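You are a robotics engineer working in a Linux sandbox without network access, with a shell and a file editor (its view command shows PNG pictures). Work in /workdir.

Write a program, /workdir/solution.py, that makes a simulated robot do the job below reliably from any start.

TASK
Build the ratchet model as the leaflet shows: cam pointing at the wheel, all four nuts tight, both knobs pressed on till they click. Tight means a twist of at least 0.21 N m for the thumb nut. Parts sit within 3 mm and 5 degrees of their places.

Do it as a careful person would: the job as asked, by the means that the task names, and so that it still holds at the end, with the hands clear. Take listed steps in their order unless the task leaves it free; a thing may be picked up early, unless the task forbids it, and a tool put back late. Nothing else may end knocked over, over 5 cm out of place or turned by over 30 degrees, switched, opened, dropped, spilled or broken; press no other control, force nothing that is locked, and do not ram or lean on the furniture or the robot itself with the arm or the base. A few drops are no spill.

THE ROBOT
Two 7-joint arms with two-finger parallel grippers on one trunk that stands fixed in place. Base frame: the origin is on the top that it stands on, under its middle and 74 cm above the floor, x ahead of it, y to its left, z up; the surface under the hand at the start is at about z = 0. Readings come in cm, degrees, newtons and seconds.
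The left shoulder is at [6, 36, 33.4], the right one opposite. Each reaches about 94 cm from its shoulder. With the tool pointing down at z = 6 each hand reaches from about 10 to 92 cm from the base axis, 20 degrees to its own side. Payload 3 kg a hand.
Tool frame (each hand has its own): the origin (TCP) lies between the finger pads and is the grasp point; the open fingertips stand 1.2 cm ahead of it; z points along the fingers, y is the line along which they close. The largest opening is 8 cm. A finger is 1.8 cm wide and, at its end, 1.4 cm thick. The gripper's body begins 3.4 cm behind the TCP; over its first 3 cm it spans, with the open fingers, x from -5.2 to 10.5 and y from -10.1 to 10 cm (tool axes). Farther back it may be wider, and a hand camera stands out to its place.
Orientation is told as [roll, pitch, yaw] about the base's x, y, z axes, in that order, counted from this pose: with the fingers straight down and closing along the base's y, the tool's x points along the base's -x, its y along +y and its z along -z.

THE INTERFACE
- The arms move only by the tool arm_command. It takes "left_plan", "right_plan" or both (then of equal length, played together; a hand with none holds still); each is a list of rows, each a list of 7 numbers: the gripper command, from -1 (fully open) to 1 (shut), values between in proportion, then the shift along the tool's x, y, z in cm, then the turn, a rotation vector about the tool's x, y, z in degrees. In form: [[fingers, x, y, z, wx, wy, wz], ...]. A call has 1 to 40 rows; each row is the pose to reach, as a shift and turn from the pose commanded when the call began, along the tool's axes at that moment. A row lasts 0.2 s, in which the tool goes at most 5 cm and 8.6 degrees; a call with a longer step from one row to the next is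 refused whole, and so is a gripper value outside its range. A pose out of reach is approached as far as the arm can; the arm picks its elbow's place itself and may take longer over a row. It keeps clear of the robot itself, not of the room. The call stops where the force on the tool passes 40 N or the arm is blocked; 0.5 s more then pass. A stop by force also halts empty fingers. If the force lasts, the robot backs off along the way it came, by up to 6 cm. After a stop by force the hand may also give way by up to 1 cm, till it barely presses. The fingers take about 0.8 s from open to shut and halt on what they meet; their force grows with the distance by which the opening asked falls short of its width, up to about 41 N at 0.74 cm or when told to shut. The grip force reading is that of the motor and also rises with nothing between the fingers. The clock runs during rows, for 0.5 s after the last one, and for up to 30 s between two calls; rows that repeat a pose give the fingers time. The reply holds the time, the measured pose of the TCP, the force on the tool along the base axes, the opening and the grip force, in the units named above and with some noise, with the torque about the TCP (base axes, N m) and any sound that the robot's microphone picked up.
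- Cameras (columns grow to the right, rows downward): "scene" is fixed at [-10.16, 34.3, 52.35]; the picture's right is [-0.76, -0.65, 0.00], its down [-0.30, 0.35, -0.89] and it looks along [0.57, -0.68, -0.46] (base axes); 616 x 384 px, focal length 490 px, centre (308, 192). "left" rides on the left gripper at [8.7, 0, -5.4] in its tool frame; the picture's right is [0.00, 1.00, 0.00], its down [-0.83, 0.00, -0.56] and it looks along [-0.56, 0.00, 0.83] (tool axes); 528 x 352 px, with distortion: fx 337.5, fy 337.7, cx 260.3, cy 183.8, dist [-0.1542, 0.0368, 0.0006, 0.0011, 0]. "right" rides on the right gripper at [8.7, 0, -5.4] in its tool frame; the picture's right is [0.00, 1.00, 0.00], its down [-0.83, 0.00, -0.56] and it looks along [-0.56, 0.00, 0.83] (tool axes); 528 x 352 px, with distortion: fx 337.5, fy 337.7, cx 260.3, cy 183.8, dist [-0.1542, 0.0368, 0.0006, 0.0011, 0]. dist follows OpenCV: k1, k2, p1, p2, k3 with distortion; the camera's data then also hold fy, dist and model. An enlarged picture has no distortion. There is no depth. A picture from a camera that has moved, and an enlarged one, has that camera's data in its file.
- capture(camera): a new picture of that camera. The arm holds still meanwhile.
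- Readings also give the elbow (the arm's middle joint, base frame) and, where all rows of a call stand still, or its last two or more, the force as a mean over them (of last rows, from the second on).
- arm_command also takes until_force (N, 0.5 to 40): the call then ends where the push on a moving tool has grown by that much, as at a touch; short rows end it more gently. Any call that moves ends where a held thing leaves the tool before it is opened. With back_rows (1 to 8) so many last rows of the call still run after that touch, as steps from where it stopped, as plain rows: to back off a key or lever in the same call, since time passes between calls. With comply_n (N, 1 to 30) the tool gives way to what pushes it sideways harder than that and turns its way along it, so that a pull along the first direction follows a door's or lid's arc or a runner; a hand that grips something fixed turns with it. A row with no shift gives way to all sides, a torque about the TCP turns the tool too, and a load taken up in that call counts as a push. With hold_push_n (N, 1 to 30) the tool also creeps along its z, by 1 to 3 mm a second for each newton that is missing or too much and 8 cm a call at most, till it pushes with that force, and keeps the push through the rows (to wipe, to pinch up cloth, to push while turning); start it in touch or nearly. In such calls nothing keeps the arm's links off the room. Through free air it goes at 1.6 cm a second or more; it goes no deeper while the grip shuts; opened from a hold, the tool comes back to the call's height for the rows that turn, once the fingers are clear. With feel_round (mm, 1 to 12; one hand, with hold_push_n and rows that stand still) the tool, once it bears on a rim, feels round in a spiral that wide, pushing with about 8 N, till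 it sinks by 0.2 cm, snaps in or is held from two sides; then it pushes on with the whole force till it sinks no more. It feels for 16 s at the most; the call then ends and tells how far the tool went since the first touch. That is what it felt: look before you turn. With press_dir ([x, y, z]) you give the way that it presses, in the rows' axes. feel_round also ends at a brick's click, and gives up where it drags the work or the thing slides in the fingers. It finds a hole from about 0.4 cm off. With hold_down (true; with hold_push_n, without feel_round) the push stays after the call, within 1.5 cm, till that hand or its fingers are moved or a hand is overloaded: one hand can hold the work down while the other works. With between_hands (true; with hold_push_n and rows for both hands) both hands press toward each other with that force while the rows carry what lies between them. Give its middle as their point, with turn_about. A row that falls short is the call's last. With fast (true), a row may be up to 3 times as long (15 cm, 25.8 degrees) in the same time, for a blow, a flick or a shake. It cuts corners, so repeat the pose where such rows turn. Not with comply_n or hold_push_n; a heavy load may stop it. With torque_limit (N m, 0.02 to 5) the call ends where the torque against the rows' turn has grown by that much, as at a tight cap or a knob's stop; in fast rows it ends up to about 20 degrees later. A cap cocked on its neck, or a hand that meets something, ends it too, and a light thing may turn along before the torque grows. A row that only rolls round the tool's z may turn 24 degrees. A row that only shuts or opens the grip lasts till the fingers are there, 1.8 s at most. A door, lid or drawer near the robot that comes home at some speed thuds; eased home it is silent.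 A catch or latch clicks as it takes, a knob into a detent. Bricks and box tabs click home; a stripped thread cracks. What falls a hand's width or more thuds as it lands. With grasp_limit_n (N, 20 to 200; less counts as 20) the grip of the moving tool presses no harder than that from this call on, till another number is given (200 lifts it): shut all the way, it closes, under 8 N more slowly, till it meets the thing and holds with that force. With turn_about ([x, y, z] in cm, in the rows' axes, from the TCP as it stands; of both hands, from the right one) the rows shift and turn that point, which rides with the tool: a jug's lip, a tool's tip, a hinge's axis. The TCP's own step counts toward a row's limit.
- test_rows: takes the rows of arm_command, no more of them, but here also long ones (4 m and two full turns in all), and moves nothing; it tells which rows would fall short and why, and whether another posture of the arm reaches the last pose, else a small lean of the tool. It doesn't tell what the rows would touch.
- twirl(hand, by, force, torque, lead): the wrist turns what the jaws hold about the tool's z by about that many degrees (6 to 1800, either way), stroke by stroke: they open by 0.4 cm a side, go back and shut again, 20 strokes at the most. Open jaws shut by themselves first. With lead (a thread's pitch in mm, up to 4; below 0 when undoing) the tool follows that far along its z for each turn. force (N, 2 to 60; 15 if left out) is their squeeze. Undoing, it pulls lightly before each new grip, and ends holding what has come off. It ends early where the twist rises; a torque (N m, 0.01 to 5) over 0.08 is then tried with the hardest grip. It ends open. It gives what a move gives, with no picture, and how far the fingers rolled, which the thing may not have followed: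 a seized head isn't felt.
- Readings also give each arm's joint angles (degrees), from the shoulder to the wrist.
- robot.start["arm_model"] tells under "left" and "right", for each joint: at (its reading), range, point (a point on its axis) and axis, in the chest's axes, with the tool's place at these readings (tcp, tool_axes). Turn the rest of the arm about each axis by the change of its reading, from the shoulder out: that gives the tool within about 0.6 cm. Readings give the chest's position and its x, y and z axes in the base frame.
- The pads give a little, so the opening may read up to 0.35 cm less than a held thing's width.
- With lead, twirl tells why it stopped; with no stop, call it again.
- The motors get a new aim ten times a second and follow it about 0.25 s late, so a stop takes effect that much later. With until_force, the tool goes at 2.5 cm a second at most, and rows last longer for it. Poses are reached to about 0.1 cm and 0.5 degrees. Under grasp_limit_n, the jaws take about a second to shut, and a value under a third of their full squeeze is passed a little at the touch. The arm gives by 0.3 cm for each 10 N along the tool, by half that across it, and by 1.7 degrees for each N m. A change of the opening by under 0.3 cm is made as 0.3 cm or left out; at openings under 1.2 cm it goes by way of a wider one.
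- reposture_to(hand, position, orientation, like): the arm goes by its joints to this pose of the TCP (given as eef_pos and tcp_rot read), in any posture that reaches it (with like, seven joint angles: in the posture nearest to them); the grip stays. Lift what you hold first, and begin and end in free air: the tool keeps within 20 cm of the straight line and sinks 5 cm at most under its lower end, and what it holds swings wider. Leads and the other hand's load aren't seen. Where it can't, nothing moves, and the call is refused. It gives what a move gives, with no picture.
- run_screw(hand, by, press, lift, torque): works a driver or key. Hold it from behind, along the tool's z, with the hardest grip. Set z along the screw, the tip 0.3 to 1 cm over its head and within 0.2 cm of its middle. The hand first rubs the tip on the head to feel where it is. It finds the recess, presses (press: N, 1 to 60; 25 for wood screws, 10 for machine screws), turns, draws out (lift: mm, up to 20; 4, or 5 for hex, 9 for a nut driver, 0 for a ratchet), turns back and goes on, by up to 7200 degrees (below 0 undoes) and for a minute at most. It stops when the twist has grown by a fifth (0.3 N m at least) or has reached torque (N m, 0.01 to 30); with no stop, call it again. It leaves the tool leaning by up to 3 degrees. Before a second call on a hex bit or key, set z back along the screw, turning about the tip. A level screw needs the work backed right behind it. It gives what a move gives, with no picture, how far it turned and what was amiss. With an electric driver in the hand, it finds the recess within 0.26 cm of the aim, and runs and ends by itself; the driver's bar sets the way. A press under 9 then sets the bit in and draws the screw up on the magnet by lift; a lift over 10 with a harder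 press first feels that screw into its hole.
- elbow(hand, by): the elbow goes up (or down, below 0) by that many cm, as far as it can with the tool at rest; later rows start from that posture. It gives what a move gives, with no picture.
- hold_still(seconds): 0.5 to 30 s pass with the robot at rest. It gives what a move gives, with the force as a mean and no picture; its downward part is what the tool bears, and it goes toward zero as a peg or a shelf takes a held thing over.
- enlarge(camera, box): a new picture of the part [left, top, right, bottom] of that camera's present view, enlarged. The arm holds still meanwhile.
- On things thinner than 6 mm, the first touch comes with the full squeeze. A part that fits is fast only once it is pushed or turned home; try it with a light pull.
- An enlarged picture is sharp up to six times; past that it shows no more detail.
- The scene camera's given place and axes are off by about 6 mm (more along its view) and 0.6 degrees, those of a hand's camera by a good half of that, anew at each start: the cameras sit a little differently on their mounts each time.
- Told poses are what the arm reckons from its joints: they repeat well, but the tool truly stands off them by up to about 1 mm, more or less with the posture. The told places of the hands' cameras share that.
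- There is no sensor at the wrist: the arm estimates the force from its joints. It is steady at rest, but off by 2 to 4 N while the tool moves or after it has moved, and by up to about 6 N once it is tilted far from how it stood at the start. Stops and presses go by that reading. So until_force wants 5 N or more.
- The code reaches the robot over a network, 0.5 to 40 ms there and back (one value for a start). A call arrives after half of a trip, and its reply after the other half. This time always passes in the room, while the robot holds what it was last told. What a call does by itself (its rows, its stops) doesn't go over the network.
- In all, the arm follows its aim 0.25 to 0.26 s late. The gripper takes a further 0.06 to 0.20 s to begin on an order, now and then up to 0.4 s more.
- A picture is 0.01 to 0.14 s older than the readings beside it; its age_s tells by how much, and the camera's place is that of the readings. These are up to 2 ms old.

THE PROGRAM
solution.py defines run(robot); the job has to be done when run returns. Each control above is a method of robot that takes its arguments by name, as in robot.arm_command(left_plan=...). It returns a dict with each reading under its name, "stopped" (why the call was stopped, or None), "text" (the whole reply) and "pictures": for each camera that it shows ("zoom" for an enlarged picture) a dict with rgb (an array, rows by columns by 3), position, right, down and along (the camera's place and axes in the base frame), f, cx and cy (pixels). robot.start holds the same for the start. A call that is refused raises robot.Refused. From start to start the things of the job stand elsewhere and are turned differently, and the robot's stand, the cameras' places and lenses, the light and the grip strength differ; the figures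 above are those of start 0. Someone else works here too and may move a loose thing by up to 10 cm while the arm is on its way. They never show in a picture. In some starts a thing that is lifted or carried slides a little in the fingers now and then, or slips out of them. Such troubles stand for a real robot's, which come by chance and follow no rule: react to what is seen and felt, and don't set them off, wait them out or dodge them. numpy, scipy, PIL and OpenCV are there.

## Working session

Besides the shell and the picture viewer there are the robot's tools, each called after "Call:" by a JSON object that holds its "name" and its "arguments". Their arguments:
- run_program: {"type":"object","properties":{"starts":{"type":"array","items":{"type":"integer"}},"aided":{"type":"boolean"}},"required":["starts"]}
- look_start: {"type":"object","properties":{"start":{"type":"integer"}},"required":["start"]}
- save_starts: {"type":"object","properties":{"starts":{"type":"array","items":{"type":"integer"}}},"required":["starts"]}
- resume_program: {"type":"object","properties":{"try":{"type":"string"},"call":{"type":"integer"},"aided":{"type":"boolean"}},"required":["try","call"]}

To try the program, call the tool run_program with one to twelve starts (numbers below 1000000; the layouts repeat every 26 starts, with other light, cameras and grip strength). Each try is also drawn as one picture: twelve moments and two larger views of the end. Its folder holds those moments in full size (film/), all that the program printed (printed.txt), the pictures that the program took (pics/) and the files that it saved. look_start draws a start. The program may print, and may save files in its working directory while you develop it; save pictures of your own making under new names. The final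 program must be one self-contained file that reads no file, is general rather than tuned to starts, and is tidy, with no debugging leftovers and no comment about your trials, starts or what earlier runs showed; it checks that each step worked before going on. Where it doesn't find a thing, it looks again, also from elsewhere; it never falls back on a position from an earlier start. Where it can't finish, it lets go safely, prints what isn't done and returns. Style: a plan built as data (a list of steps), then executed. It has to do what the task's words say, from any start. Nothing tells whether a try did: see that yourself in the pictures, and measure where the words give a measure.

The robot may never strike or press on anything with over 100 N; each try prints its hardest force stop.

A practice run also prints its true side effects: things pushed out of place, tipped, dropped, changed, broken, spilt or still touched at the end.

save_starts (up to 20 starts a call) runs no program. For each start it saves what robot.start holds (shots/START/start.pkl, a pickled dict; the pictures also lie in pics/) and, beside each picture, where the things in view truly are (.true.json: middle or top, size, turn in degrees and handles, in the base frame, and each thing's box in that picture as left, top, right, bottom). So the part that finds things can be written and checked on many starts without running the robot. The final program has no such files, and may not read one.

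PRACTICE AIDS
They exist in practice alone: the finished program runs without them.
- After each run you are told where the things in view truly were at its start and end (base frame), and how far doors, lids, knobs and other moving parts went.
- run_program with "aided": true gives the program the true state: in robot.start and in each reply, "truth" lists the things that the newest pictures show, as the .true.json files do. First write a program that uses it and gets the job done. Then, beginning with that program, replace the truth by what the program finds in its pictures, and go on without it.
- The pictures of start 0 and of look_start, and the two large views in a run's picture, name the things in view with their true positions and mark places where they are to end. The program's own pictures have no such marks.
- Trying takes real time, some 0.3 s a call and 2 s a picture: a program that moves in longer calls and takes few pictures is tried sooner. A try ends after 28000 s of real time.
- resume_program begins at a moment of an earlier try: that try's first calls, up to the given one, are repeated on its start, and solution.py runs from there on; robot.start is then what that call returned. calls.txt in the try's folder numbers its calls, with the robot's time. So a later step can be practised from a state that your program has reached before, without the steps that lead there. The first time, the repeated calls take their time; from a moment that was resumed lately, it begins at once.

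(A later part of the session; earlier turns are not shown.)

View /workdir/v/a.png

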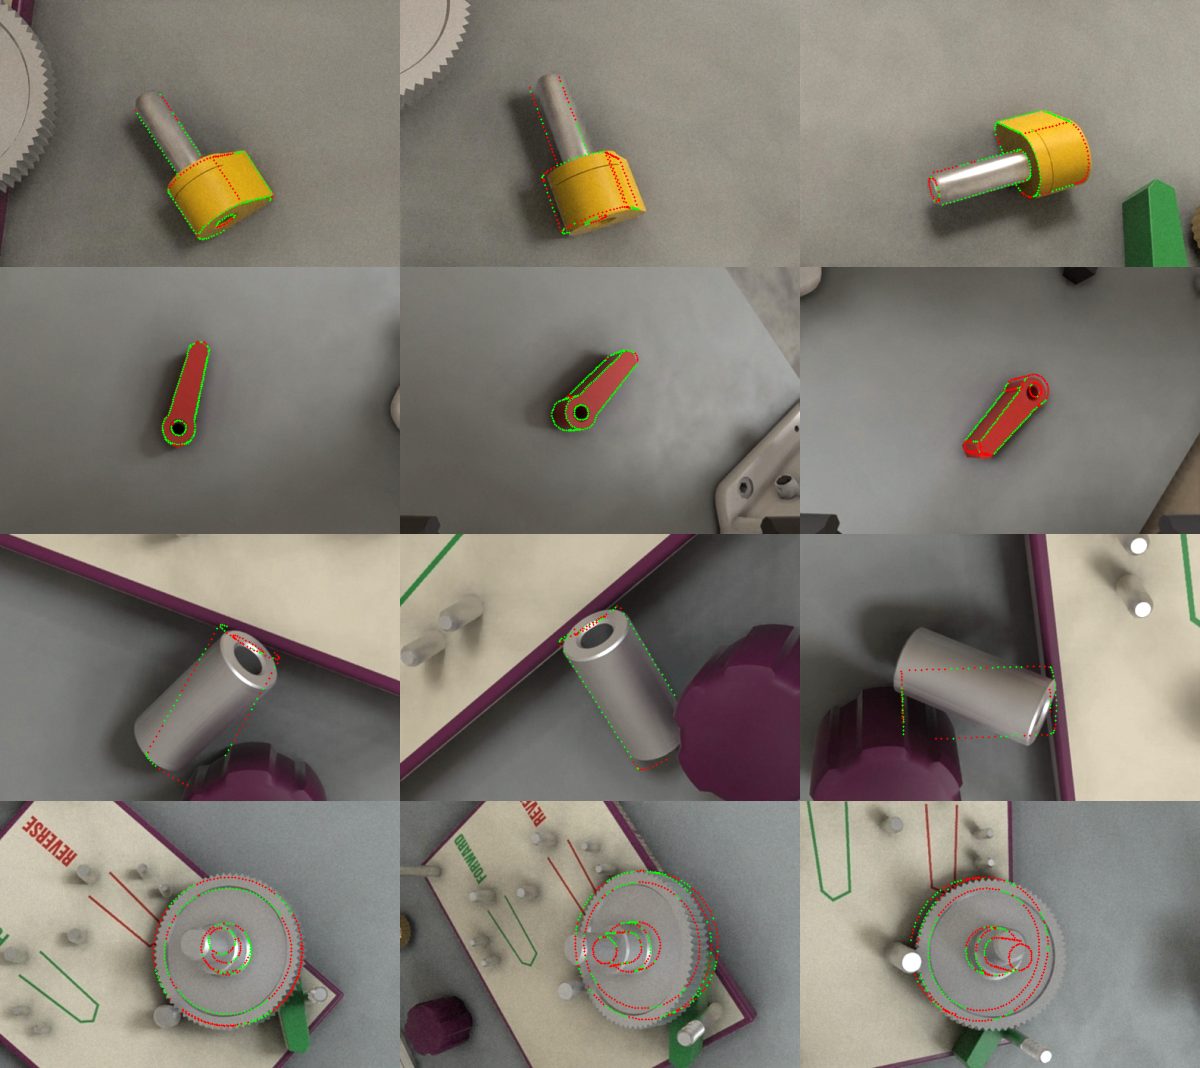

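```bash
cd /workdir; ls; wc -l src/*; cat src/1_basics* src/2_parts*
```

```text
dev
pics
runs
shots
solution.py
src
start0
v
    99 src/1_basics.py
   170 src/2_parts.py
    75 src/3_room.py
   364 src/4_arm.py
   138 src/5_views.py
   234 src/6_fitting.py
    77 src/6_fitting_b.py
   236 src/7_scene.py
   250 src/8_planner.py
   571 src/9_job.py
  2214 total
"""Build the ratchet model as its leaflet shows.

The hand cameras survey the table and measure every part against its drawing; the arms move on paths
checked against what was seen.  The job itself is the list PLAN near the end of the file.
Lengths are in cm, angles in degrees, forces in N; a pose is a 4 x 4 matrix in the base frame, with
heights counted from the table's top.
"""
import itertools
from contextlib import suppress
from dataclasses import dataclass
from functools import cache, cached_property

import cv2
import numpy as np
from scipy import ndimage
from scipy.spatial.transform import Rotation


class Trouble(Exception):
    """Something did not go as planned; the step may be tried again."""


class Refusal(Trouble):
    """The arm cannot make a move."""


class Astray(Trouble):
    """A thing is not where it was thought to be."""

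    def __init__(self, thing, words="is not where it was"):
        super().__init__(f"the {thing.kind.name} {words}")
        self.thing = thing


class Slipped(Astray):
    def __init__(self, thing):
        super().__init__(thing, "slipped out of the fingers")


# ---------------------------------------------------------------- poses

def pose(place=(0, 0, 0), axes=np.eye(3)):
    result = np.eye(4)
    result[:3, :3], result[:3, 3] = axes, place
    return result


def turn(axis, degrees):
    return Rotation.from_euler(axis, degrees, degrees=True).as_matrix()


def upright(x, y, z=0.0, yaw=0.0):
    return pose((x, y, z), turn("z", yaw))


def screw(vector):
    """The pose made of a shift and a rotation vector."""
    return pose(vector[:3], Rotation.from_rotvec(vector[3:], degrees=True).as_matrix())


def unscrew(frame):
    return np.r_[frame[:3, 3], Rotation.from_matrix(frame[:3, :3]).as_rotvec(degrees=True)]


def raised(frame, height):
    return pose((0, 0, height)) @ frame


def carry(frame, points):
    return np.asarray(points) @ frame[:3, :3].T + frame[:3, 3]


def yaw_of(frame):
    return np.degrees(np.arctan2(frame[1, 0], frame[0, 0]))


def levelled(frame):
    return upright(*frame[:3, 3], yaw_of(frame))


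def tilt_of(frame):
    return np.degrees(np.arccos(np.clip(frame[2, 2], -1, 1)))


def wrapped(degrees):
    return (degrees + 180) % 360 - 180


def length(vectors):
    return np.linalg.norm(vectors, axis=-1)


def apart(a, b):
    """How far two poses lie from each other on the table."""
    return length(a[:2, 3] - b[:2, 3])


inverse = np.linalg.inv
FINGERS_DOWN = np.diag([-1.0, 1.0, -1.0])


# ---------------------------------------------------------------- the drawings of the parts

@dataclass(frozen=True, eq=False)
class Prism:
    """An upright convex prism.  With low == high it is a flat figure, such as the rim of a bore."""
    outline: np.ndarray
    low: float
    high: float
    radius: float = 0.0    # of a cylinder
    chamfer: float = 0.0   # round a cylinder's top
    shade: tuple = (0, 0, 0)    # how its red, green and blue differ from what is round it, if that is known
    drawn: bool = True     # whether its edges are looked for in pictures
    own: bool = True       # whether it has the part's own colour
    clear: bool = False

    def corners(self, levels=None):
        return np.array([(*xy, z) for z in levels or (self.low, self.high) for xy in self.outline])

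    @cached_property
    def faces(self):
        """The outward normals of the faces and their distances from the origin."""
        sides = np.roll(self.outline, -1, axis=0) - self.outline
        normals = np.c_[sides[:, 1], -sides[:, 0], 0 * sides[:, 0]] / length(sides)[:, None]
        limits = (normals[:, :2] * self.outline).sum(1)
        return np.vstack([normals, (0, 0, 1), (0, 0, -1)]), np.r_[limits, self.high, -self.low]


def disc(radius, low, high, x=0.0, y=0.0, **looks):
    angles = np.linspace(0, 2 * np.pi, 20, endpoint=False)
    return Prism(np.c_[x + radius * np.cos(angles), y + radius * np.sin(angles)], low, high, radius, **looks)


def brick(half_x, half_y, low, high, x=0.0, y=0.0, **looks):
    return Prism(np.array([(1, 1), (-1, 1), (-1, -1), (1, -1)]) * (half_x, half_y) + (x, y), low, high, **looks)


def plate(corners, low, high, **looks):
    return Prism(cv2.convexHull(np.float32(corners))[:, 0].astype(float), low, high, **looks)


DARKER, YELLOWER, GOLDEN = (-0.58, -0.58, -0.58), (0, 2.2, -2.0), (1.2, 0.6, -1.8)


def bore(radius, height, x=0.0, y=0.0):
    return disc(radius, height, height, x, y, shade=DARKER, own=False)


@dataclass(frozen=True, eq=False)
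class Kind:
    """A kind of part, drawn upright with the origin under its main axis."""
    name: str
    colour: str
    prisms: tuple
    width: float = 0.0      # between the fingers
    tips: float = 0.0       # height of the fingertips over the part's underside
    closing: tuple = ()     # yaws of the tool over the part, best first; none for a round part
    count: int = 1
    spine: tuple = (0,)     # places along its x axis at which it can be pinched
    level: float = 0.0      # height at which the part shows best from above
    sign: tuple = ()        # a colour and the points that have it: tells the part from itself turned round
    falls: tuple = ()       # its sides that may be up after a fall
    reversible: bool = False    # whether it is the same upside down

    @cached_property
    def height(self):
        return max(prism.high for prism in self.prisms)

    @cached_property
    def middle(self):
        corners = np.vstack([prism.outline for prism in self.prisms if prism.own])
        return np.r_[(corners.min(0) + corners.max(0)) / 2, self.level]

    @cached_property
    def reach(self):
        """How far from its axis it has its own colour."""
        return max(length(prism.outline).max() for prism in self.prisms if prism.own)

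    @cached_property
    def extent(self):
        return max(length(prism.outline).max() for prism in self.prisms)

    @cached_property
    def corners(self):
        return np.vstack([prism.corners() for prism in self.prisms])

    @cached_property
    def centre(self):
        return np.r_[self.middle[:2], self.height / 2]

    def bottom(self, frame):
        """The height of its lowest point in a pose."""
        return carry(frame, self.corners)[:, 2].min()

    @cached_property
    def rests(self):
        """The ways in which it can lie, upright first, each as a pose with its centre at the origin."""
        angles = [(np.degrees(np.arctan2(np.hypot(x, y), z)), np.degrees(np.arctan2(y, x))) for x, y, z in ((0, 0, 1), *self.falls)]
        return [pose(axes=turn("y", -tilt) @ turn("z", -yaw)) @ pose(-self.centre) for tilt, yaw in angles]


FACE = 1.6
SIDE, UNDERSIDE = (1, 0, 0), (0, 0, -1)
MAIN_POST, CAM_PIN = (-3.8, 0.0), (3.0, 0.0)
PAWL_PINS = [(4.8, 3.0), (4.8, -3.0)]
BLOCK_PINS = [(x, y) for y in (5.2, -5.2) for x in (1.0, 2.6)]
STUDS = [(9.0, 6.0), (9.0, -6.0), (-9.0, -6.0), (-9.0, 6.0)]


def pawl(name, colour, side):
    lever = [(-0.6, 0.8), (-0.6, -0.8), (-5.0, 0.57), (-5.0, -0.57), (-5.38, 0.15 * side)]
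    return Kind(name, colour, (disc(0.98, 0, 2.18), plate(lever, 0, 2.18), bore(0.44, 2.13), bore(0.44, 0)),
                width=2.0, tips=0.7, closing=(0, 180), level=1.2, spine=(0, -2.2, -4.2),
                falls=((0.08, 1, 0), (0.08, -1, 0), UNDERSIDE))


def post(radius, height, place):
    return disc(radius, FACE, FACE + height, *place, drawn=False, own=False)


BASE = Kind("base", "cream", (
    brick(10.5, 7.5, 0, FACE, drawn=False, own=False), brick(10.1, 7.1, FACE, FACE, shade=YELLOWER),
    post(0.6, 2.8, MAIN_POST), post(0.4, 1.5, CAM_PIN), *(post(0.4, 1.9, pin) for pin in PAWL_PINS),
    *(post(0.3, 1.5, pin) for pin in BLOCK_PINS), *(post(0.4, 5.7, stud) for stud in STUDS)),
    closing=(0,), level=FACE, sign=("green", [(x, y, FACE) for x in np.arange(6.2, 9.6, 0.1) for y in (2.7, 3, 3.3)]))
BUSH = Kind("bush", "bronze", (disc(1.3, 0.05, 0.95), bore(0.63, 0.88), bore(0.63, 0)),
            width=2.6, tips=0.2, level=0.7, falls=(SIDE,), reversible=True)
WHEEL = Kind("wheel", "steel", (
    disc(4.08, 0, 1.2), disc(1.3, 1.2, 2.5), disc(0.8, 2.5, 5.0, chamfer=0.15), disc(3.47, 1.2, 1.2, own=False)),
    width=1.6, tips=3.0, level=1.2)
GREEN_PAWL, RED_PAWL = pawl("green pawl", "green", 1), pawl("red pawl", "red", -1)
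CAM = Kind("cam", "yellow", (
    disc(1.29, 0, 2.14), plate([(-0.4, 1.24), (-0.4, -1.24), (-2.33, 0.27), (-2.33, -0.27)], 0, 2.14),
    disc(0.6, 2.14, 5.78, chamfer=0.14, own=False), bore(0.44, 0)),
    width=1.2, tips=3.2, closing=tuple(range(0, 360, 15)), level=1.2, falls=((0.45, 0.89, 0), (0.45, -0.89, 0)))
BLOCK = Kind("spring block", "black", (
    brick(1.48, 0.68, 0, 2.18), brick(0.45, 0.38, 0.65, 1.55, y=-1.07, drawn=False, own=False),
    *(bore(0.37, z, x) for x in (0.8, -0.8) for z in (0, 2.18))), width=3.0, tips=1.45, closing=(90, 270), count=2, level=1.2,
    spine=(0, 1, -1), sign=("bronze", [(x, y, 1.5) for x in (-0.2, 0, 0.2) for y in (-1.25, -1.35)]),
    falls=(SIDE, (0, 1, 0), (0, -1, 0)), reversible=True)
SPACER = Kind("spacer", "steel", (disc(0.88, 0, 3.76, chamfer=0.02), bore(0.44, 3.69), bore(0.44, 0)),
              width=1.8, tips=2.0, count=4, level=3.8, falls=(SIDE,), reversible=True)
COVER = Kind("cover", "purple", (
    brick(10.3, 7.3, 0, 0.3, drawn=False, own=False, clear=True), brick(0.5, 2.5, 0.3, 2.3),
    *(disc(radius, 0.3, 0.3, *place, own=False) for radius, place in
      [(1.06, MAIN_POST), (0.86, CAM_PIN)] + [(0.62, stud) for stud in STUDS])),
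    width=1.0, tips=0.7, closing=(90, 270), level=1.3)
NUT = Kind("thumb nut", "bronze", (disc(1.39, 0.54, 1.46), disc(0.8, 0, 0.54), bore(0.44, 1.45), bore(0.44, 0)),
           width=2.8, tips=0.35, count=4, level=1.0, falls=(SIDE, UNDERSIDE))
YELLOW_KNOB = Kind("yellow knob", "yellow", (disc(1.29, 0, 2.16, chamfer=0.1, shade=GOLDEN), bore(0.63, 0)),
                   width=2.6, tips=0.6, level=1.1, falls=(SIDE, UNDERSIDE))
PURPLE_KNOB = Kind("purple knob", "purple", (disc(1.96, 0, 3.16, chamfer=0.06), bore(0.83, 0)),
                   width=4.0, tips=1.2, level=1.6, falls=(SIDE, UNDERSIDE))
KINDS = (BASE, GREEN_PAWL, RED_PAWL, CAM, YELLOW_KNOB, PURPLE_KNOB, COVER, BUSH, NUT, WHEEL, BLOCK, SPACER)


@dataclass(eq=False)
class Thing:
    kind: Kind
    frame: np.ndarray
    support: float = 0.0       # how well it matched when it was found
    seat: np.ndarray = None    # once built in: its pose on the base

    def clearance(self, points):
        """How near to it the nearest of some points comes, counted up to 1 cm."""
        local = carry(inverse(self.frame), points)
        local = local[(length(local[:, :2]) < self.kind.extent + 1) & (local[:, 2] < self.kind.height + 1)]
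        faces = (prism.faces for prism in self.kind.prisms if prism.high > prism.low and len(local))
        return min([1.0] + [(local @ normals.T - limits).max(1).min() for normals, limits in faces])
```

```bash
cd /workdir; cat src/3_room* src/4_arm*
```

```text
# ---------------------------------------------------------------- what the arms must keep clear of

CORNER, CELL, CELLS = np.array([-10.0, -100.0]), 0.25, (360, 600)    # the map of the table
TALLEST = 28.0      # nothing on the table is taken to be higher
WALL_GAP = 1.5      # from the table's edge to the wall
RAIL_HEIGHT, RAIL_DEPTH = 21.0, 1.2    # from about this height on, a rail may stand out from the wall


def balls_along(start, end, radius, count):
    return [(*point, radius) for point in np.linspace(start, end, count)]


MAST = np.array([(0, 0, 1.2, 5.2)] + [(x, y, 9.8, 1.3) for x in (6, 4, 2, 0, -3, -6) for y in (-1.6, 1.6)]
                + balls_along((-0.4, -0.3, 5), (-16, 0, 79), 3.3, 26))


def cell_of(points):
    return (np.asarray(points)[..., :2] - CORNER) / CELL


def at_cells(grid, points):
    cells = np.clip(np.rint(cell_of(points)).astype(int), 0, np.array(CELLS) - 1)
    return grid[cells[..., 0], cells[..., 1]]


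def grown(grid, by):
    size = 2 * int(round(by / CELL)) + 1
    return cv2.dilate(grid, cv2.getStructuringElement(cv2.MORPH_ELLIPSE, (size, size)))


def fill(image, pixels, value):
    """Paint the convex hull of some pixels."""
    return cv2.fillConvexPoly(image, cv2.convexHull(np.int32(np.clip(pixels, -9999, 9999) * 16)), value, shift=4)


def outline_mask(thing, prism):
    """The cells of the map over which one prism of a thing stands, and the height of its top."""
    corners = carry(thing.frame, prism.corners())
    return fill(np.zeros(CELLS, np.uint8), cell_of(corners)[:, ::-1], 1), corners[:, 2].max()


class Room:
    """Walls, the fixed things on the table and the parts, as far as they have been seen."""

    def __init__(self):
        self.level = 0.0   # of the table's top in the robot's readings
        self.walls = []    # the table's edges along them: (unit normal towards the robot, offset)
        self.fixtures = np.full(CELLS, TALLEST, np.float32)
        self.things = []
        self.update()

    def heights(self, without=()):
        grid = self.fixtures.copy()
        for thing in self.things:
            for prism in thing.kind.prisms if thing not in without else ():
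                if prism.high > prism.low:
                    mask, top = outline_mask(thing, prism)
                    grid = np.maximum(grid, mask * np.float32(top))
        return grid

    def update(self, without=()):
        """Work out, in cubes of 1 cm, how far every point is from what stands on the table."""
        coarse = grown(self.heights(without), 0.5)[::4, ::4]
        self.distances = ndimage.distance_transform_edt(np.arange(45) > coarse[..., None] + 0.4)

    def to_table(self, points):
        index = np.concatenate([points[..., :2] - CORNER, points[..., 2:]], -1)
        inside = ndimage.map_coordinates(self.distances, np.moveaxis(index, -1, 0), order=1, mode="nearest")
        return inside + np.maximum(points[..., 2] - 44, 0) + np.minimum(points[..., 2], 0)

    def to_walls(self, points):
        edges = np.min([points[..., :2] @ normal - offset for normal, offset in self.walls], axis=0)
        return edges + WALL_GAP - RAIL_DEPTH * (points[..., 2] > RAIL_HEIGHT)


# ---------------------------------------------------------------- the arms

SHOULDERS = {"right": (6, -36), "left": (6, 36)}
LINKS = [(0, 33.3, 0), (0, 0, -90), (0, 31.6, 90), (8.25, 0, 90), (-8.25, 38.4, -90), (0, 0, 90), (8.8, 0, 90)]
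JOINT_LOW = np.array([-164.0, -99.0, -164.0, -174.0, -164.0, 1.0, -164.0])
JOINT_HIGH = np.array([164.0, 99.0, 164.0, -6.0, 164.0, 206.0, 164.0])
JOINT_WEIGHT = np.array([1.0, 1.0, 0.8, 0.8, 0.5, 0.5, 0.25])
HAND = 8
LINK_BALLS = {    # balls that cover each link, in its own frame
    0: [(0, 0, 3, 7.5), (-7, 3, 3, 7.5), (-7, -3, 3, 7.5), (0, 0, 10, 6.2), (-6, 0, 8, 7)],
    1: balls_along((0, 0, -17), (0, -3, -6), 6.0, 3),
    2: balls_along((0, 0, -7), (0, 0, 7), 6.2, 3) + balls_along((0, -7, 4), (0, -19, 0), 6.0, 3),
    3: balls_along((0, 0, -10), (4, 3, -4), 5.8, 3),
    4: balls_along((0, 0, -6.5), (0, 0, 6.5), 5.9, 3) + balls_along((-4, 4, 3), (-8.25, 10, 0), 5.8, 2),
    5: balls_along((0, 0, -24), (0, 3, -19), 5.8, 2) + balls_along((0, 7, -15), (0, 9, -5), 3.6, 4)
    + balls_along((0, 8, 0), (0, 0, 0), 5.2, 3),
    6: balls_along((8.8, 3.5, 0), (8.8, -1, 0), 5.0, 2),
    7: [(0, 0, 7, 4.7), (4.5, 4.5, 8.3, 3)],
    HAND: balls_along((0, -7.5, -6.6), (0, 7.5, -6.6), 3.5, 6) + balls_along((0, -4.8, -0.5), (0, 4.8, -0.5), 1.8, 3)
    + [(8.7, 0, -6.2, 2.5), (5, 0, -8.5, 2), (-3.8, 0, -6.4, 2.2)]}
GUARD_BALLS = {    # the robot refuses a posture in which those of the wrist and hand meet those of the shoulder
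    0: balls_along((0.6, 0.6, 6.3), (0.5, 0.6, 12.4), 8.5, 4),
    1: balls_along((0.7, -1.7, -21.1), (-1.6, -2.4, -5.9), 6.0, 5),
    2: balls_along((-0.6, -8.8, -10.8), (-0.1, -8.7, 10.4), 10.3, 5) + balls_along((0.6, -6.5, 2.3), (0.2, -18.8, -0.7), 6.0, 4),
    5: balls_along((-0.5, 8, 0.6), (2.3, 0, -0.6), 6.3, 3) + [(0, 8.3, -6, 3.0)],
    6: balls_along((5.9, 6.3, 0), (10.4, 1, 0), 1.6, 3) + balls_along((0, 0, 1), (7.5, 0, 0.4), 3.9, 3),
    7: balls_along((0, 0, 7), (8, 3.5, 2.6), 0.6, 3),
    HAND: balls_along((0.2, -7.9, -5.3), (0.2, 7.9, -5.3), 3.7, 7) + balls_along((0.2, -7.4, -8.3), (0.2, 7.4, -8.3), 4.2, 6)
    + [(8.1, 0, -7.1, 3.9), (7.9, 0, -8, 3.9), (-3.3, 0.7, -5.3, 3.3), (-3, 0.6, -6.4, 3.3)]
    + balls_along((0, 0.5, 0.2), (0, 1.4, -2.5), 2.8, 3) + balls_along((0, -0.5, 0.2), (0, -1.4, -2.5), 2.8, 3)}
(BALL_LINK, BALLS), (GUARD_LINK, GUARDS) = (
    (np.repeat(list(table), list(map(len, table.values()))), np.vstack(list(table.values())))
    for table in (LINK_BALLS, GUARD_BALLS))
OPEN = 8.0
FINGERTIP = 1.2
TRAVEL_GAP = 2.5


def link_step(index, angle):
    offset, rise, twist = LINKS[index]
    ca, sa = round(np.cos(np.radians(twist))), round(np.sin(np.radians(twist)))
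    c, s = np.cos(np.radians(angle)), np.sin(np.radians(angle))
    step = np.zeros(np.shape(angle) + (4, 4))
    step[..., 0, 0], step[..., 0, 1], step[..., 0, 3], step[..., 3, 3] = c, -s, offset, 1
    step[..., 1, 0], step[..., 1, 1], step[..., 1, 2], step[..., 1, 3] = s * ca, c * ca, -sa, -sa * rise
    step[..., 2, 0], step[..., 2, 1], step[..., 2, 2], step[..., 2, 3] = s * sa, c * sa, ca, ca * rise
    return step


def guards_at(opening):
    """The guard's balls, with those of the fingers set to an opening."""
    guards = GUARDS.copy()
    guards[-6:, 1] += np.sign(guards[-6:, 1]) * opening / 2
    return guards


def hand_prisms(opening):
    """The fingers, the gripper's body and what is mounted on it, in the tool frame."""
    fingers = [brick(0.9, thick / 2, low, high, y=side * (opening + thick) / 2) for side in (1, -1)
               for thick, low, high in ((1.5, -0.6, FINGERTIP), (2.1, -2.0, -0.6), (2.7, -3.4, -2.0))]
    return fingers + [brick(2.2, 10.2, -10, -3.4), brick(1.3, 1.6, -8.1, -4.7, x=-3.9),
                      brick(1.8, 1.8, -8.0, -4.6, x=8.7)]


@cache
def hand_points(opening):
    """Points all over the faces of the hand that look towards the work."""
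    points = []
    for prism in hand_prisms(opening):
        xs, ys = (np.linspace(a, b, int((b - a) / 0.55) + 2) for a, b in zip(prism.outline[2], prism.outline[0]))
        points += itertools.product(xs, ys, [prism.high])
        points += itertools.product(xs[[0, -1]], ys[::2], [prism.low, (prism.low + prism.high) / 2])
    return np.array(points)


class Chain:
    """The kinematics of one arm.  Joint angles are counted as the links' table counts them."""

    def __init__(self, side):
        right = side == "right"
        self.signs = np.array([1, 1, 1, -1, 1, -1, 1] if right else [-1, 1, -1, -1, -1, -1, -1], float)
        self.zeros = np.array([0, 0, 0, 0, 0, 180, 45 if right else -45], float)
        self.foot = pose((*SHOULDERS[side], 0.1))
        self.flange = upright(0, 0, 20.7, 135 if right else -135)

    def frames(self, joints):
        frames = [np.broadcast_to(self.foot, joints.shape[:-1] + (4, 4))]
        for index in range(7):
            frames.append(frames[-1] @ link_step(index, joints[..., index]))
        return np.stack(frames + [frames[-1] @ self.flange], -3)

    def tool(self, joints):
        return self.frames(joints)[..., HAND, :, :]

    def balls(self, joints, links=BALL_LINK, balls=BALLS):
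        frames = np.take(self.frames(joints), links, -3)
        return (frames[..., :3, :3] @ balls[:, :3, None])[..., 0] + frames[..., :3, 3]

    def postures(self, tool):
        """All postures that reach a pose, sampled along the last joint."""
        q7 = np.arange(-162, 163, 3.0)
        wrist = inverse(self.foot) @ tool @ inverse(self.flange) @ inverse(link_step(6, q7))
        sx, sy, sz = (inverse(wrist) @ [0, 0, LINKS[0][1], 1])[:, :3].T
        jog, upper, fore = LINKS[3][0], LINKS[2][1], LINKS[4][1]
        a, b = np.hypot(jog, upper), np.hypot(jog, fore)
        with np.errstate(invalid="ignore"):
            q4 = (np.arccos((a * a + b * b - sx * sx - sy * sy - sz * sz) / (2 * a * b))
                  - np.pi - np.arctan(jog / upper) - np.arctan(jog / fore))
            across = jog - jog * np.cos(q4) - upper * np.sin(q4)
            spread = np.arccos((jog * np.sin(q4) - upper * np.cos(q4) - fore) / np.hypot(sx, sy))
        found = []
        for bend, flip in itertools.product((1, -1), repeat=2):
            q6 = np.arctan2(sx, sy) + bend * spread
            q5 = np.arctan2(sz / across, (np.cos(q6) * sx - np.sin(q6) * sy) / across)
            middle = np.degrees([q4, q5, q6])
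            middle[2] = (middle[2] + 70) % 360 - 70
            forearm = link_step(3, middle[0]) @ link_step(4, middle[1]) @ link_step(5, middle[2])
            axes = flip * wrist[:, :3, :3] @ forearm[:, :3, :3].transpose(0, 2, 1)
            shoulder = np.degrees([np.arctan2(axes[:, 1, 2], axes[:, 0, 2]),
                                   flip * np.arccos(np.clip(flip * axes[:, 2, 2], -1, 1)),
                                   np.arctan2(axes[:, 2, 1], -axes[:, 2, 0])])
            found.append(np.vstack([shoulder, middle, q7]).T)
        found = np.vstack(found)
        return found[joint_margin(found) >= 0]

    def follow(self, joints, shift):
        """From each of some postures: those on the way when the tool is shifted straight, and whether it gets there."""
        start, count, path = self.tool(joints), int(length(shift).max()) + 1, [joints]
        for share in np.minimum(np.arange(1, count + 2) / count, 1):
            frames = self.frames(path[-1])
            now, axes = frames[:, HAND], frames[:, 1:HAND, :3, 2]
            rates = np.concatenate([np.cross(axes, now[:, None, :3, 3] - frames[:, 1:HAND, :3, 3]), axes], -1)
            twist = Rotation.from_matrix(start[:, :3, :3] @ np.swapaxes(now[:, :3, :3], 1, 2)).as_rotvec()
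            error = np.c_[start[:, :3, 3] + share * np.asarray(shift) - now[:, :3, 3], twist]
            change = rates @ np.linalg.solve(np.swapaxes(rates, 1, 2) @ rates + 1e-6 * np.eye(6), error[..., None])
            path.append(path[-1] + np.degrees(change[..., 0]))
        path = np.array(path)
        steps = np.abs(np.diff(path, axis=0)).max(-1)
        return path, (steps.max(0) < 8) & (steps[-1] < 1) & (joint_margin(path).min(0) > 1.5)


def joint_margin(joints):
    return np.minimum(joints - JOINT_LOW, JOINT_HIGH - joints).min(-1)


def ball_gaps(centres, radii, others, other_radii):
    """The least gap between two sets of balls, for each posture."""
    squares = ((centres ** 2).sum(-1)[..., None] + (others ** 2).sum(-1)[..., None, :]
               - 2 * centres @ np.swapaxes(others, -1, -2))
    return (np.sqrt(np.maximum(squares, 0)) - radii[:, None] - other_radii).min((-1, -2))


class Arm:
    """One arm: where it stands, where it may go, and its moves."""

    def __init__(self, robot, side, room):
        self.robot, self.side, self.room, self.chain = robot, side, room, Chain(side)
        self.rest = np.array([0, -45, 0, -95, 0, 60, 45.0] if side == "right" else [75, -25, 0, -110, 0, 85, 0.0])
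        self.other = None
        self.load, self.grip = None, None    # the thing in the fingers and its pose in the tool frame
        self.fingers = -1.0
        self.failed = []    # tool poses at which something went wrong
        self.random = np.random.default_rng(0)
        self.read(robot.start)

    def read(self, reply):
        def reading(name):
            return np.array(reply[f"{self.side}_{name}"], float)
        self.tool = pose(reading("eef_pos") - (0, 0, self.room.level), turn("xyz", reading("tcp_rot")) @ FINGERS_DOWN)
        self.joints = reading("joint angles") * self.chain.signs + self.chain.zeros
        self.width, self.force, self.twist = float(reading("grip_width")), reading("ft_force"), reading("torque")[2]
        if self.load:
            self.load.frame = self.tool @ self.grip
        return reply

    def gap(self, joints, working=False, other=None, laden=True):
        """The least room round the arm in each posture.  At work, the hand may come near the table."""
        if not joints.size:
            return np.zeros(0)
        links, balls = BALL_LINK, BALLS
        if self.load and laden and not working:
            extra = np.array([(*carry(self.grip, (*xy, prism.low + 0.5)), 1.0) for prism in self.load.kind.prisms
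                              for xy in prism.outline[::len(prism.outline) // 4]])
            links, balls = np.r_[links, [HAND] * len(extra)], np.vstack([balls, extra])
        centres, radii = self.chain.balls(joints, links, balls), balls[:, 3]
        height_on_link = np.where(links == 2, -balls[:, 1], 0)
        moving = (links > 2) | (height_on_link > 10)
        exposed = moving & ((links < HAND) | (not working))
        other = self.other.joints if other is None else other
        guards, outer = self.chain.balls(joints, GUARD_LINK, guards_at(3.0 if working else OPEN)), GUARD_LINK > 2
        other_balls, other_guards = self.other.chain.balls(other), self.other.chain.balls(other, GUARD_LINK, GUARDS)

        def between(these, those):
            return ball_gaps(centres[..., these, :], radii[these], centres[..., those, :], radii[those])
        return np.min([
            (self.room.to_table(centres[..., exposed, :]) - radii[exposed]).min(-1),
            (self.room.to_walls(centres[..., exposed, :]) - radii[exposed]).min(-1),
            ball_gaps(centres[..., exposed, :], radii[exposed], MAST[:, :3], MAST[:, 3]),
            ball_gaps(centres[..., moving, :], radii[moving], other_balls, BALLS[:, 3]) - (1.0 if working else 4.6),
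            ball_gaps(guards[..., outer, :], GUARDS[outer, 3], other_guards, GUARDS[:, 3]) - 0.5,
            ball_gaps(guards[..., outer, :], GUARDS[outer, 3], guards[..., ~outer, :], GUARDS[~outer, 3]),
            between(links == HAND, links < 3) + 1.5,
            between(links == HAND, (links > 2) & (links < 6)) + 1.5], axis=0)

    def awkwardness(self, joints, gaps):
        """Low for postures that are plain, roomy, away from the joints' ends and near the present one."""
        return (0.05 * np.abs(joints - self.joints) @ JOINT_WEIGHT + 0.1 * np.abs(joints[..., 2])
                + 0.05 * np.abs(joints[..., 4]) + 2 * np.maximum(10 - joint_margin(joints), 0)
                + np.maximum(joints[..., 3] + 45, 0) + 8 * np.maximum(4 - gaps, 0))

    def rises(self, joints, lift):
        """From each of some postures at work: the posture after a lift into free air, and how awkward that is (inf: no way)."""
        hovers, costs, lift = joints.copy(), np.full(len(joints), np.inf), np.broadcast_to(lift, (len(joints), 3))
        roomy = np.flatnonzero(self.gap(joints, working=True, other=self.other.rest) > 0.5)
        if len(roomy):
            path, possible = self.chain.follow(joints[roomy], lift[roomy])
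            path, roomy = path[::-3, possible], roomy[possible]
        if len(roomy):
            gaps = self.gap(np.vstack([path, joints[None, roomy]]), working=True, other=self.other.rest).min(0)
            free = (gaps > 0.3) & (self.gap(path[0], other=self.other.rest, laden=False) > 0.3)
            hovers[roomy], swing = path[0], np.abs(path[0] - joints[roomy]).max(1) / length(lift[roomy])
            costs[roomy] = np.where(free, self.awkwardness(joints[roomy], gaps) + swing, np.inf)
        return hovers, costs

    def route(self, goal, room=TRAVEL_GAP):
        """A free path of straight legs in joint space: direct, or by two trees grown towards each other."""
        ends = np.array([self.joints, goal])
        end_gaps = self.gap(ends) - 0.3

        def span(a, b):
            return length((a - b) * JOINT_WEIGHT)

        def free(a, b):
            steps = np.linspace(a, b, int(span(a, b) / 2) + 2)
            needed = np.minimum(room, (end_gaps + 0.05 * span(steps[:, None], ends)).min(1))
            return (self.gap(steps) >= needed).all()

        def sprouts(root):
            """The first paths of a tree: those on which the tool is drawn straight out of a corner."""
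            yield [root]
            shifts = np.array(list(itertools.product((-16, 0, 16), (-8, 0, 8), (1, 12))))
            for steps in self.chain.follow(np.tile(root, (len(shifts), 1)), shifts)[0][4::4].swapaxes(0, 1):
                path = [root]
                for step in steps:
                    if joint_margin(step) < 2 or not free(path[-1], step):
                        break
                    path = path + [step]
                    yield path

        if free(*ends):
            return [goal]
        trees = [list(sprouts(end)) for end in ends]    # each tree is the list of its paths from the root
        for attempt in range(600):
            tree, other = trees[attempt % 2], trees[1 - attempt % 2]
            share = self.random.random()
            aim = share * ends[0] + (1 - share) * ends[1] + self.random.normal(0, 20 + attempt / 5, 7)
            aim = np.clip(aim, JOINT_LOW + 5, JOINT_HIGH - 5)
            near = min(tree, key=lambda path: span(path[-1], aim))
            aim = near[-1] + (aim - near[-1]) * min(1, self.random.uniform(10, 60) / span(aim, near[-1]))
            if not free(near[-1], aim):
                continue
            tree.append(near + [aim])
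            facing = min(other, key=lambda path: span(path[-1], aim))
            if free(aim, facing[-1]):
                path = (tree[-1] + facing[::-1])[::-1 if attempt % 2 else 1]
                legs = [0]
                while legs[-1] < len(path) - 1:
                    legs.append(next((k for k in range(len(path) - 1, legs[-1] + 1, -1)
                                      if free(path[legs[-1]], path[k])), legs[-1] + 1))
                return [path[k] for k in legs[1:]]
        if room > 1:
            return self.route(goal, room * 0.55)
        raise Refusal("no free path")

    def swing(self, start, end):
        """Follow a leg, in pieces that the arm accepts and on which the tool stays near a straight line."""
        tools = self.chain.tool(np.linspace(start, end, 9))
        places = tools[:, :3, 3]
        if (length(places - np.linspace(places[0], places[-1], 9)).max() < 12
                and places[:, 2].min() > places[[0, -1], 2].min() - 3):
            angles = Rotation.from_matrix(tools[-1, :3, :3] @ FINGERS_DOWN).as_euler("xyz", degrees=True)
            try:
                reply = self.call("reposture_to", hand=self.side, position=(places[-1] + (0, 0, self.room.level)).tolist(),
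                                  orientation=angles.tolist(), like=((end - self.chain.zeros) * self.chain.signs).tolist())
            except Refusal:
                if np.abs(end - start).max() < 10:
                    raise
            else:
                if reply["stopped"]:
                    raise Trouble(f"the {self.side} arm was stopped on its way")
                return
        self.swing(start, (start + end) / 2)
        self.swing((start + end) / 2, end)

    def travel(self, goal, tolerance=1):
        """Go through free air to a posture."""
        if np.abs(goal - self.joints).max() > tolerance:
            for start, end in itertools.pairwise([self.joints] + self.route(goal)):
                self.swing(start, end)

    def go(self, tools):
        """Go through free air to whichever of some tool poses suits the arm best."""
        joints = np.vstack([self.chain.postures(tool) for tool in tools])
        gaps = self.gap(joints)
        joints, gaps = joints[gaps > TRAVEL_GAP], gaps[gaps > TRAVEL_GAP]
        trouble = Trouble("out of reach")
        for best in np.argsort(self.awkwardness(joints, gaps))[:60:20]:
            try:
                self.travel(joints[best])
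                return self.settle()
            except Trouble as refusal:
                trouble = refusal
        raise trouble

    def call(self, control, **arguments):
        try:
            reply = self.other.read(self.read(getattr(self.robot, control)(**arguments)))
        except self.robot.Refused as refusal:
            raise Refusal(f"{control} was refused: {refusal}") from refusal
        if self.load and (self.width < 0.3 or "left the tool" in reply["text"]):
            thing, self.load = self.load, None
            raise Slipped(thing)
        return reply

    def play(self, steps, **guards):
        """Send rows of shifts and turns in the tool's axes, with the fingers as they are."""
        reply = self.call("arm_command", **{f"{self.side}_plan": [[self.fingers, *map(float, step)] for step in steps]}, **guards)
        if "out of reach" in reply["text"]:
            raise Refusal(f"the {self.side} hand fell short")
        return reply

    def move(self, goal, step=2.5, **guards):
        """Take the tool straight to a pose, at so many cm a row."""
        way = unscrew(inverse(self.tool) @ goal)
        count = int(np.clip(max(length(way[:3]) / step, length(way[3:]) / 7) + 1, 1, 39))
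        return self.play([way * min(row / count, 1) for row in range(1, count + 2)], **guards)

    def reaches(self, goal):
        """Ask the robot whether the tool can go straight to a pose."""
        way = unscrew(inverse(self.tool) @ goal)
        rows = [[self.fingers, *map(float, way * share)] for share in np.linspace(0.1, 1, 10)]
        return "fall short" not in self.robot.test_rows(**{f"{self.side}_plan": rows})["text"]

    def shift(self, by, **options):
        return self.move(pose(by) @ self.tool, **options)

    def roll(self, degrees, advance=0.0, **guards):
        """Turn the tool about its own axis, and shift it along that axis."""
        count = int(abs(degrees) / 23) + 1
        return self.play(np.linspace(0, (0, 0, advance, 0, 0, degrees), count + 1)[1:], **guards)

    def spin(self, degrees):
        """Turn the last joint alone."""
        joints = self.joints + np.eye(7)[6] * degrees
        self.swing(self.joints, joints)

    def set_fingers(self, opening):
        self.fingers = float(1 - 2 * np.clip(opening / OPEN, 0, 1))
        return self.play(np.zeros((2, 6)))

    def settle(self):
        return self.call("hold_still", seconds=0.5)
```

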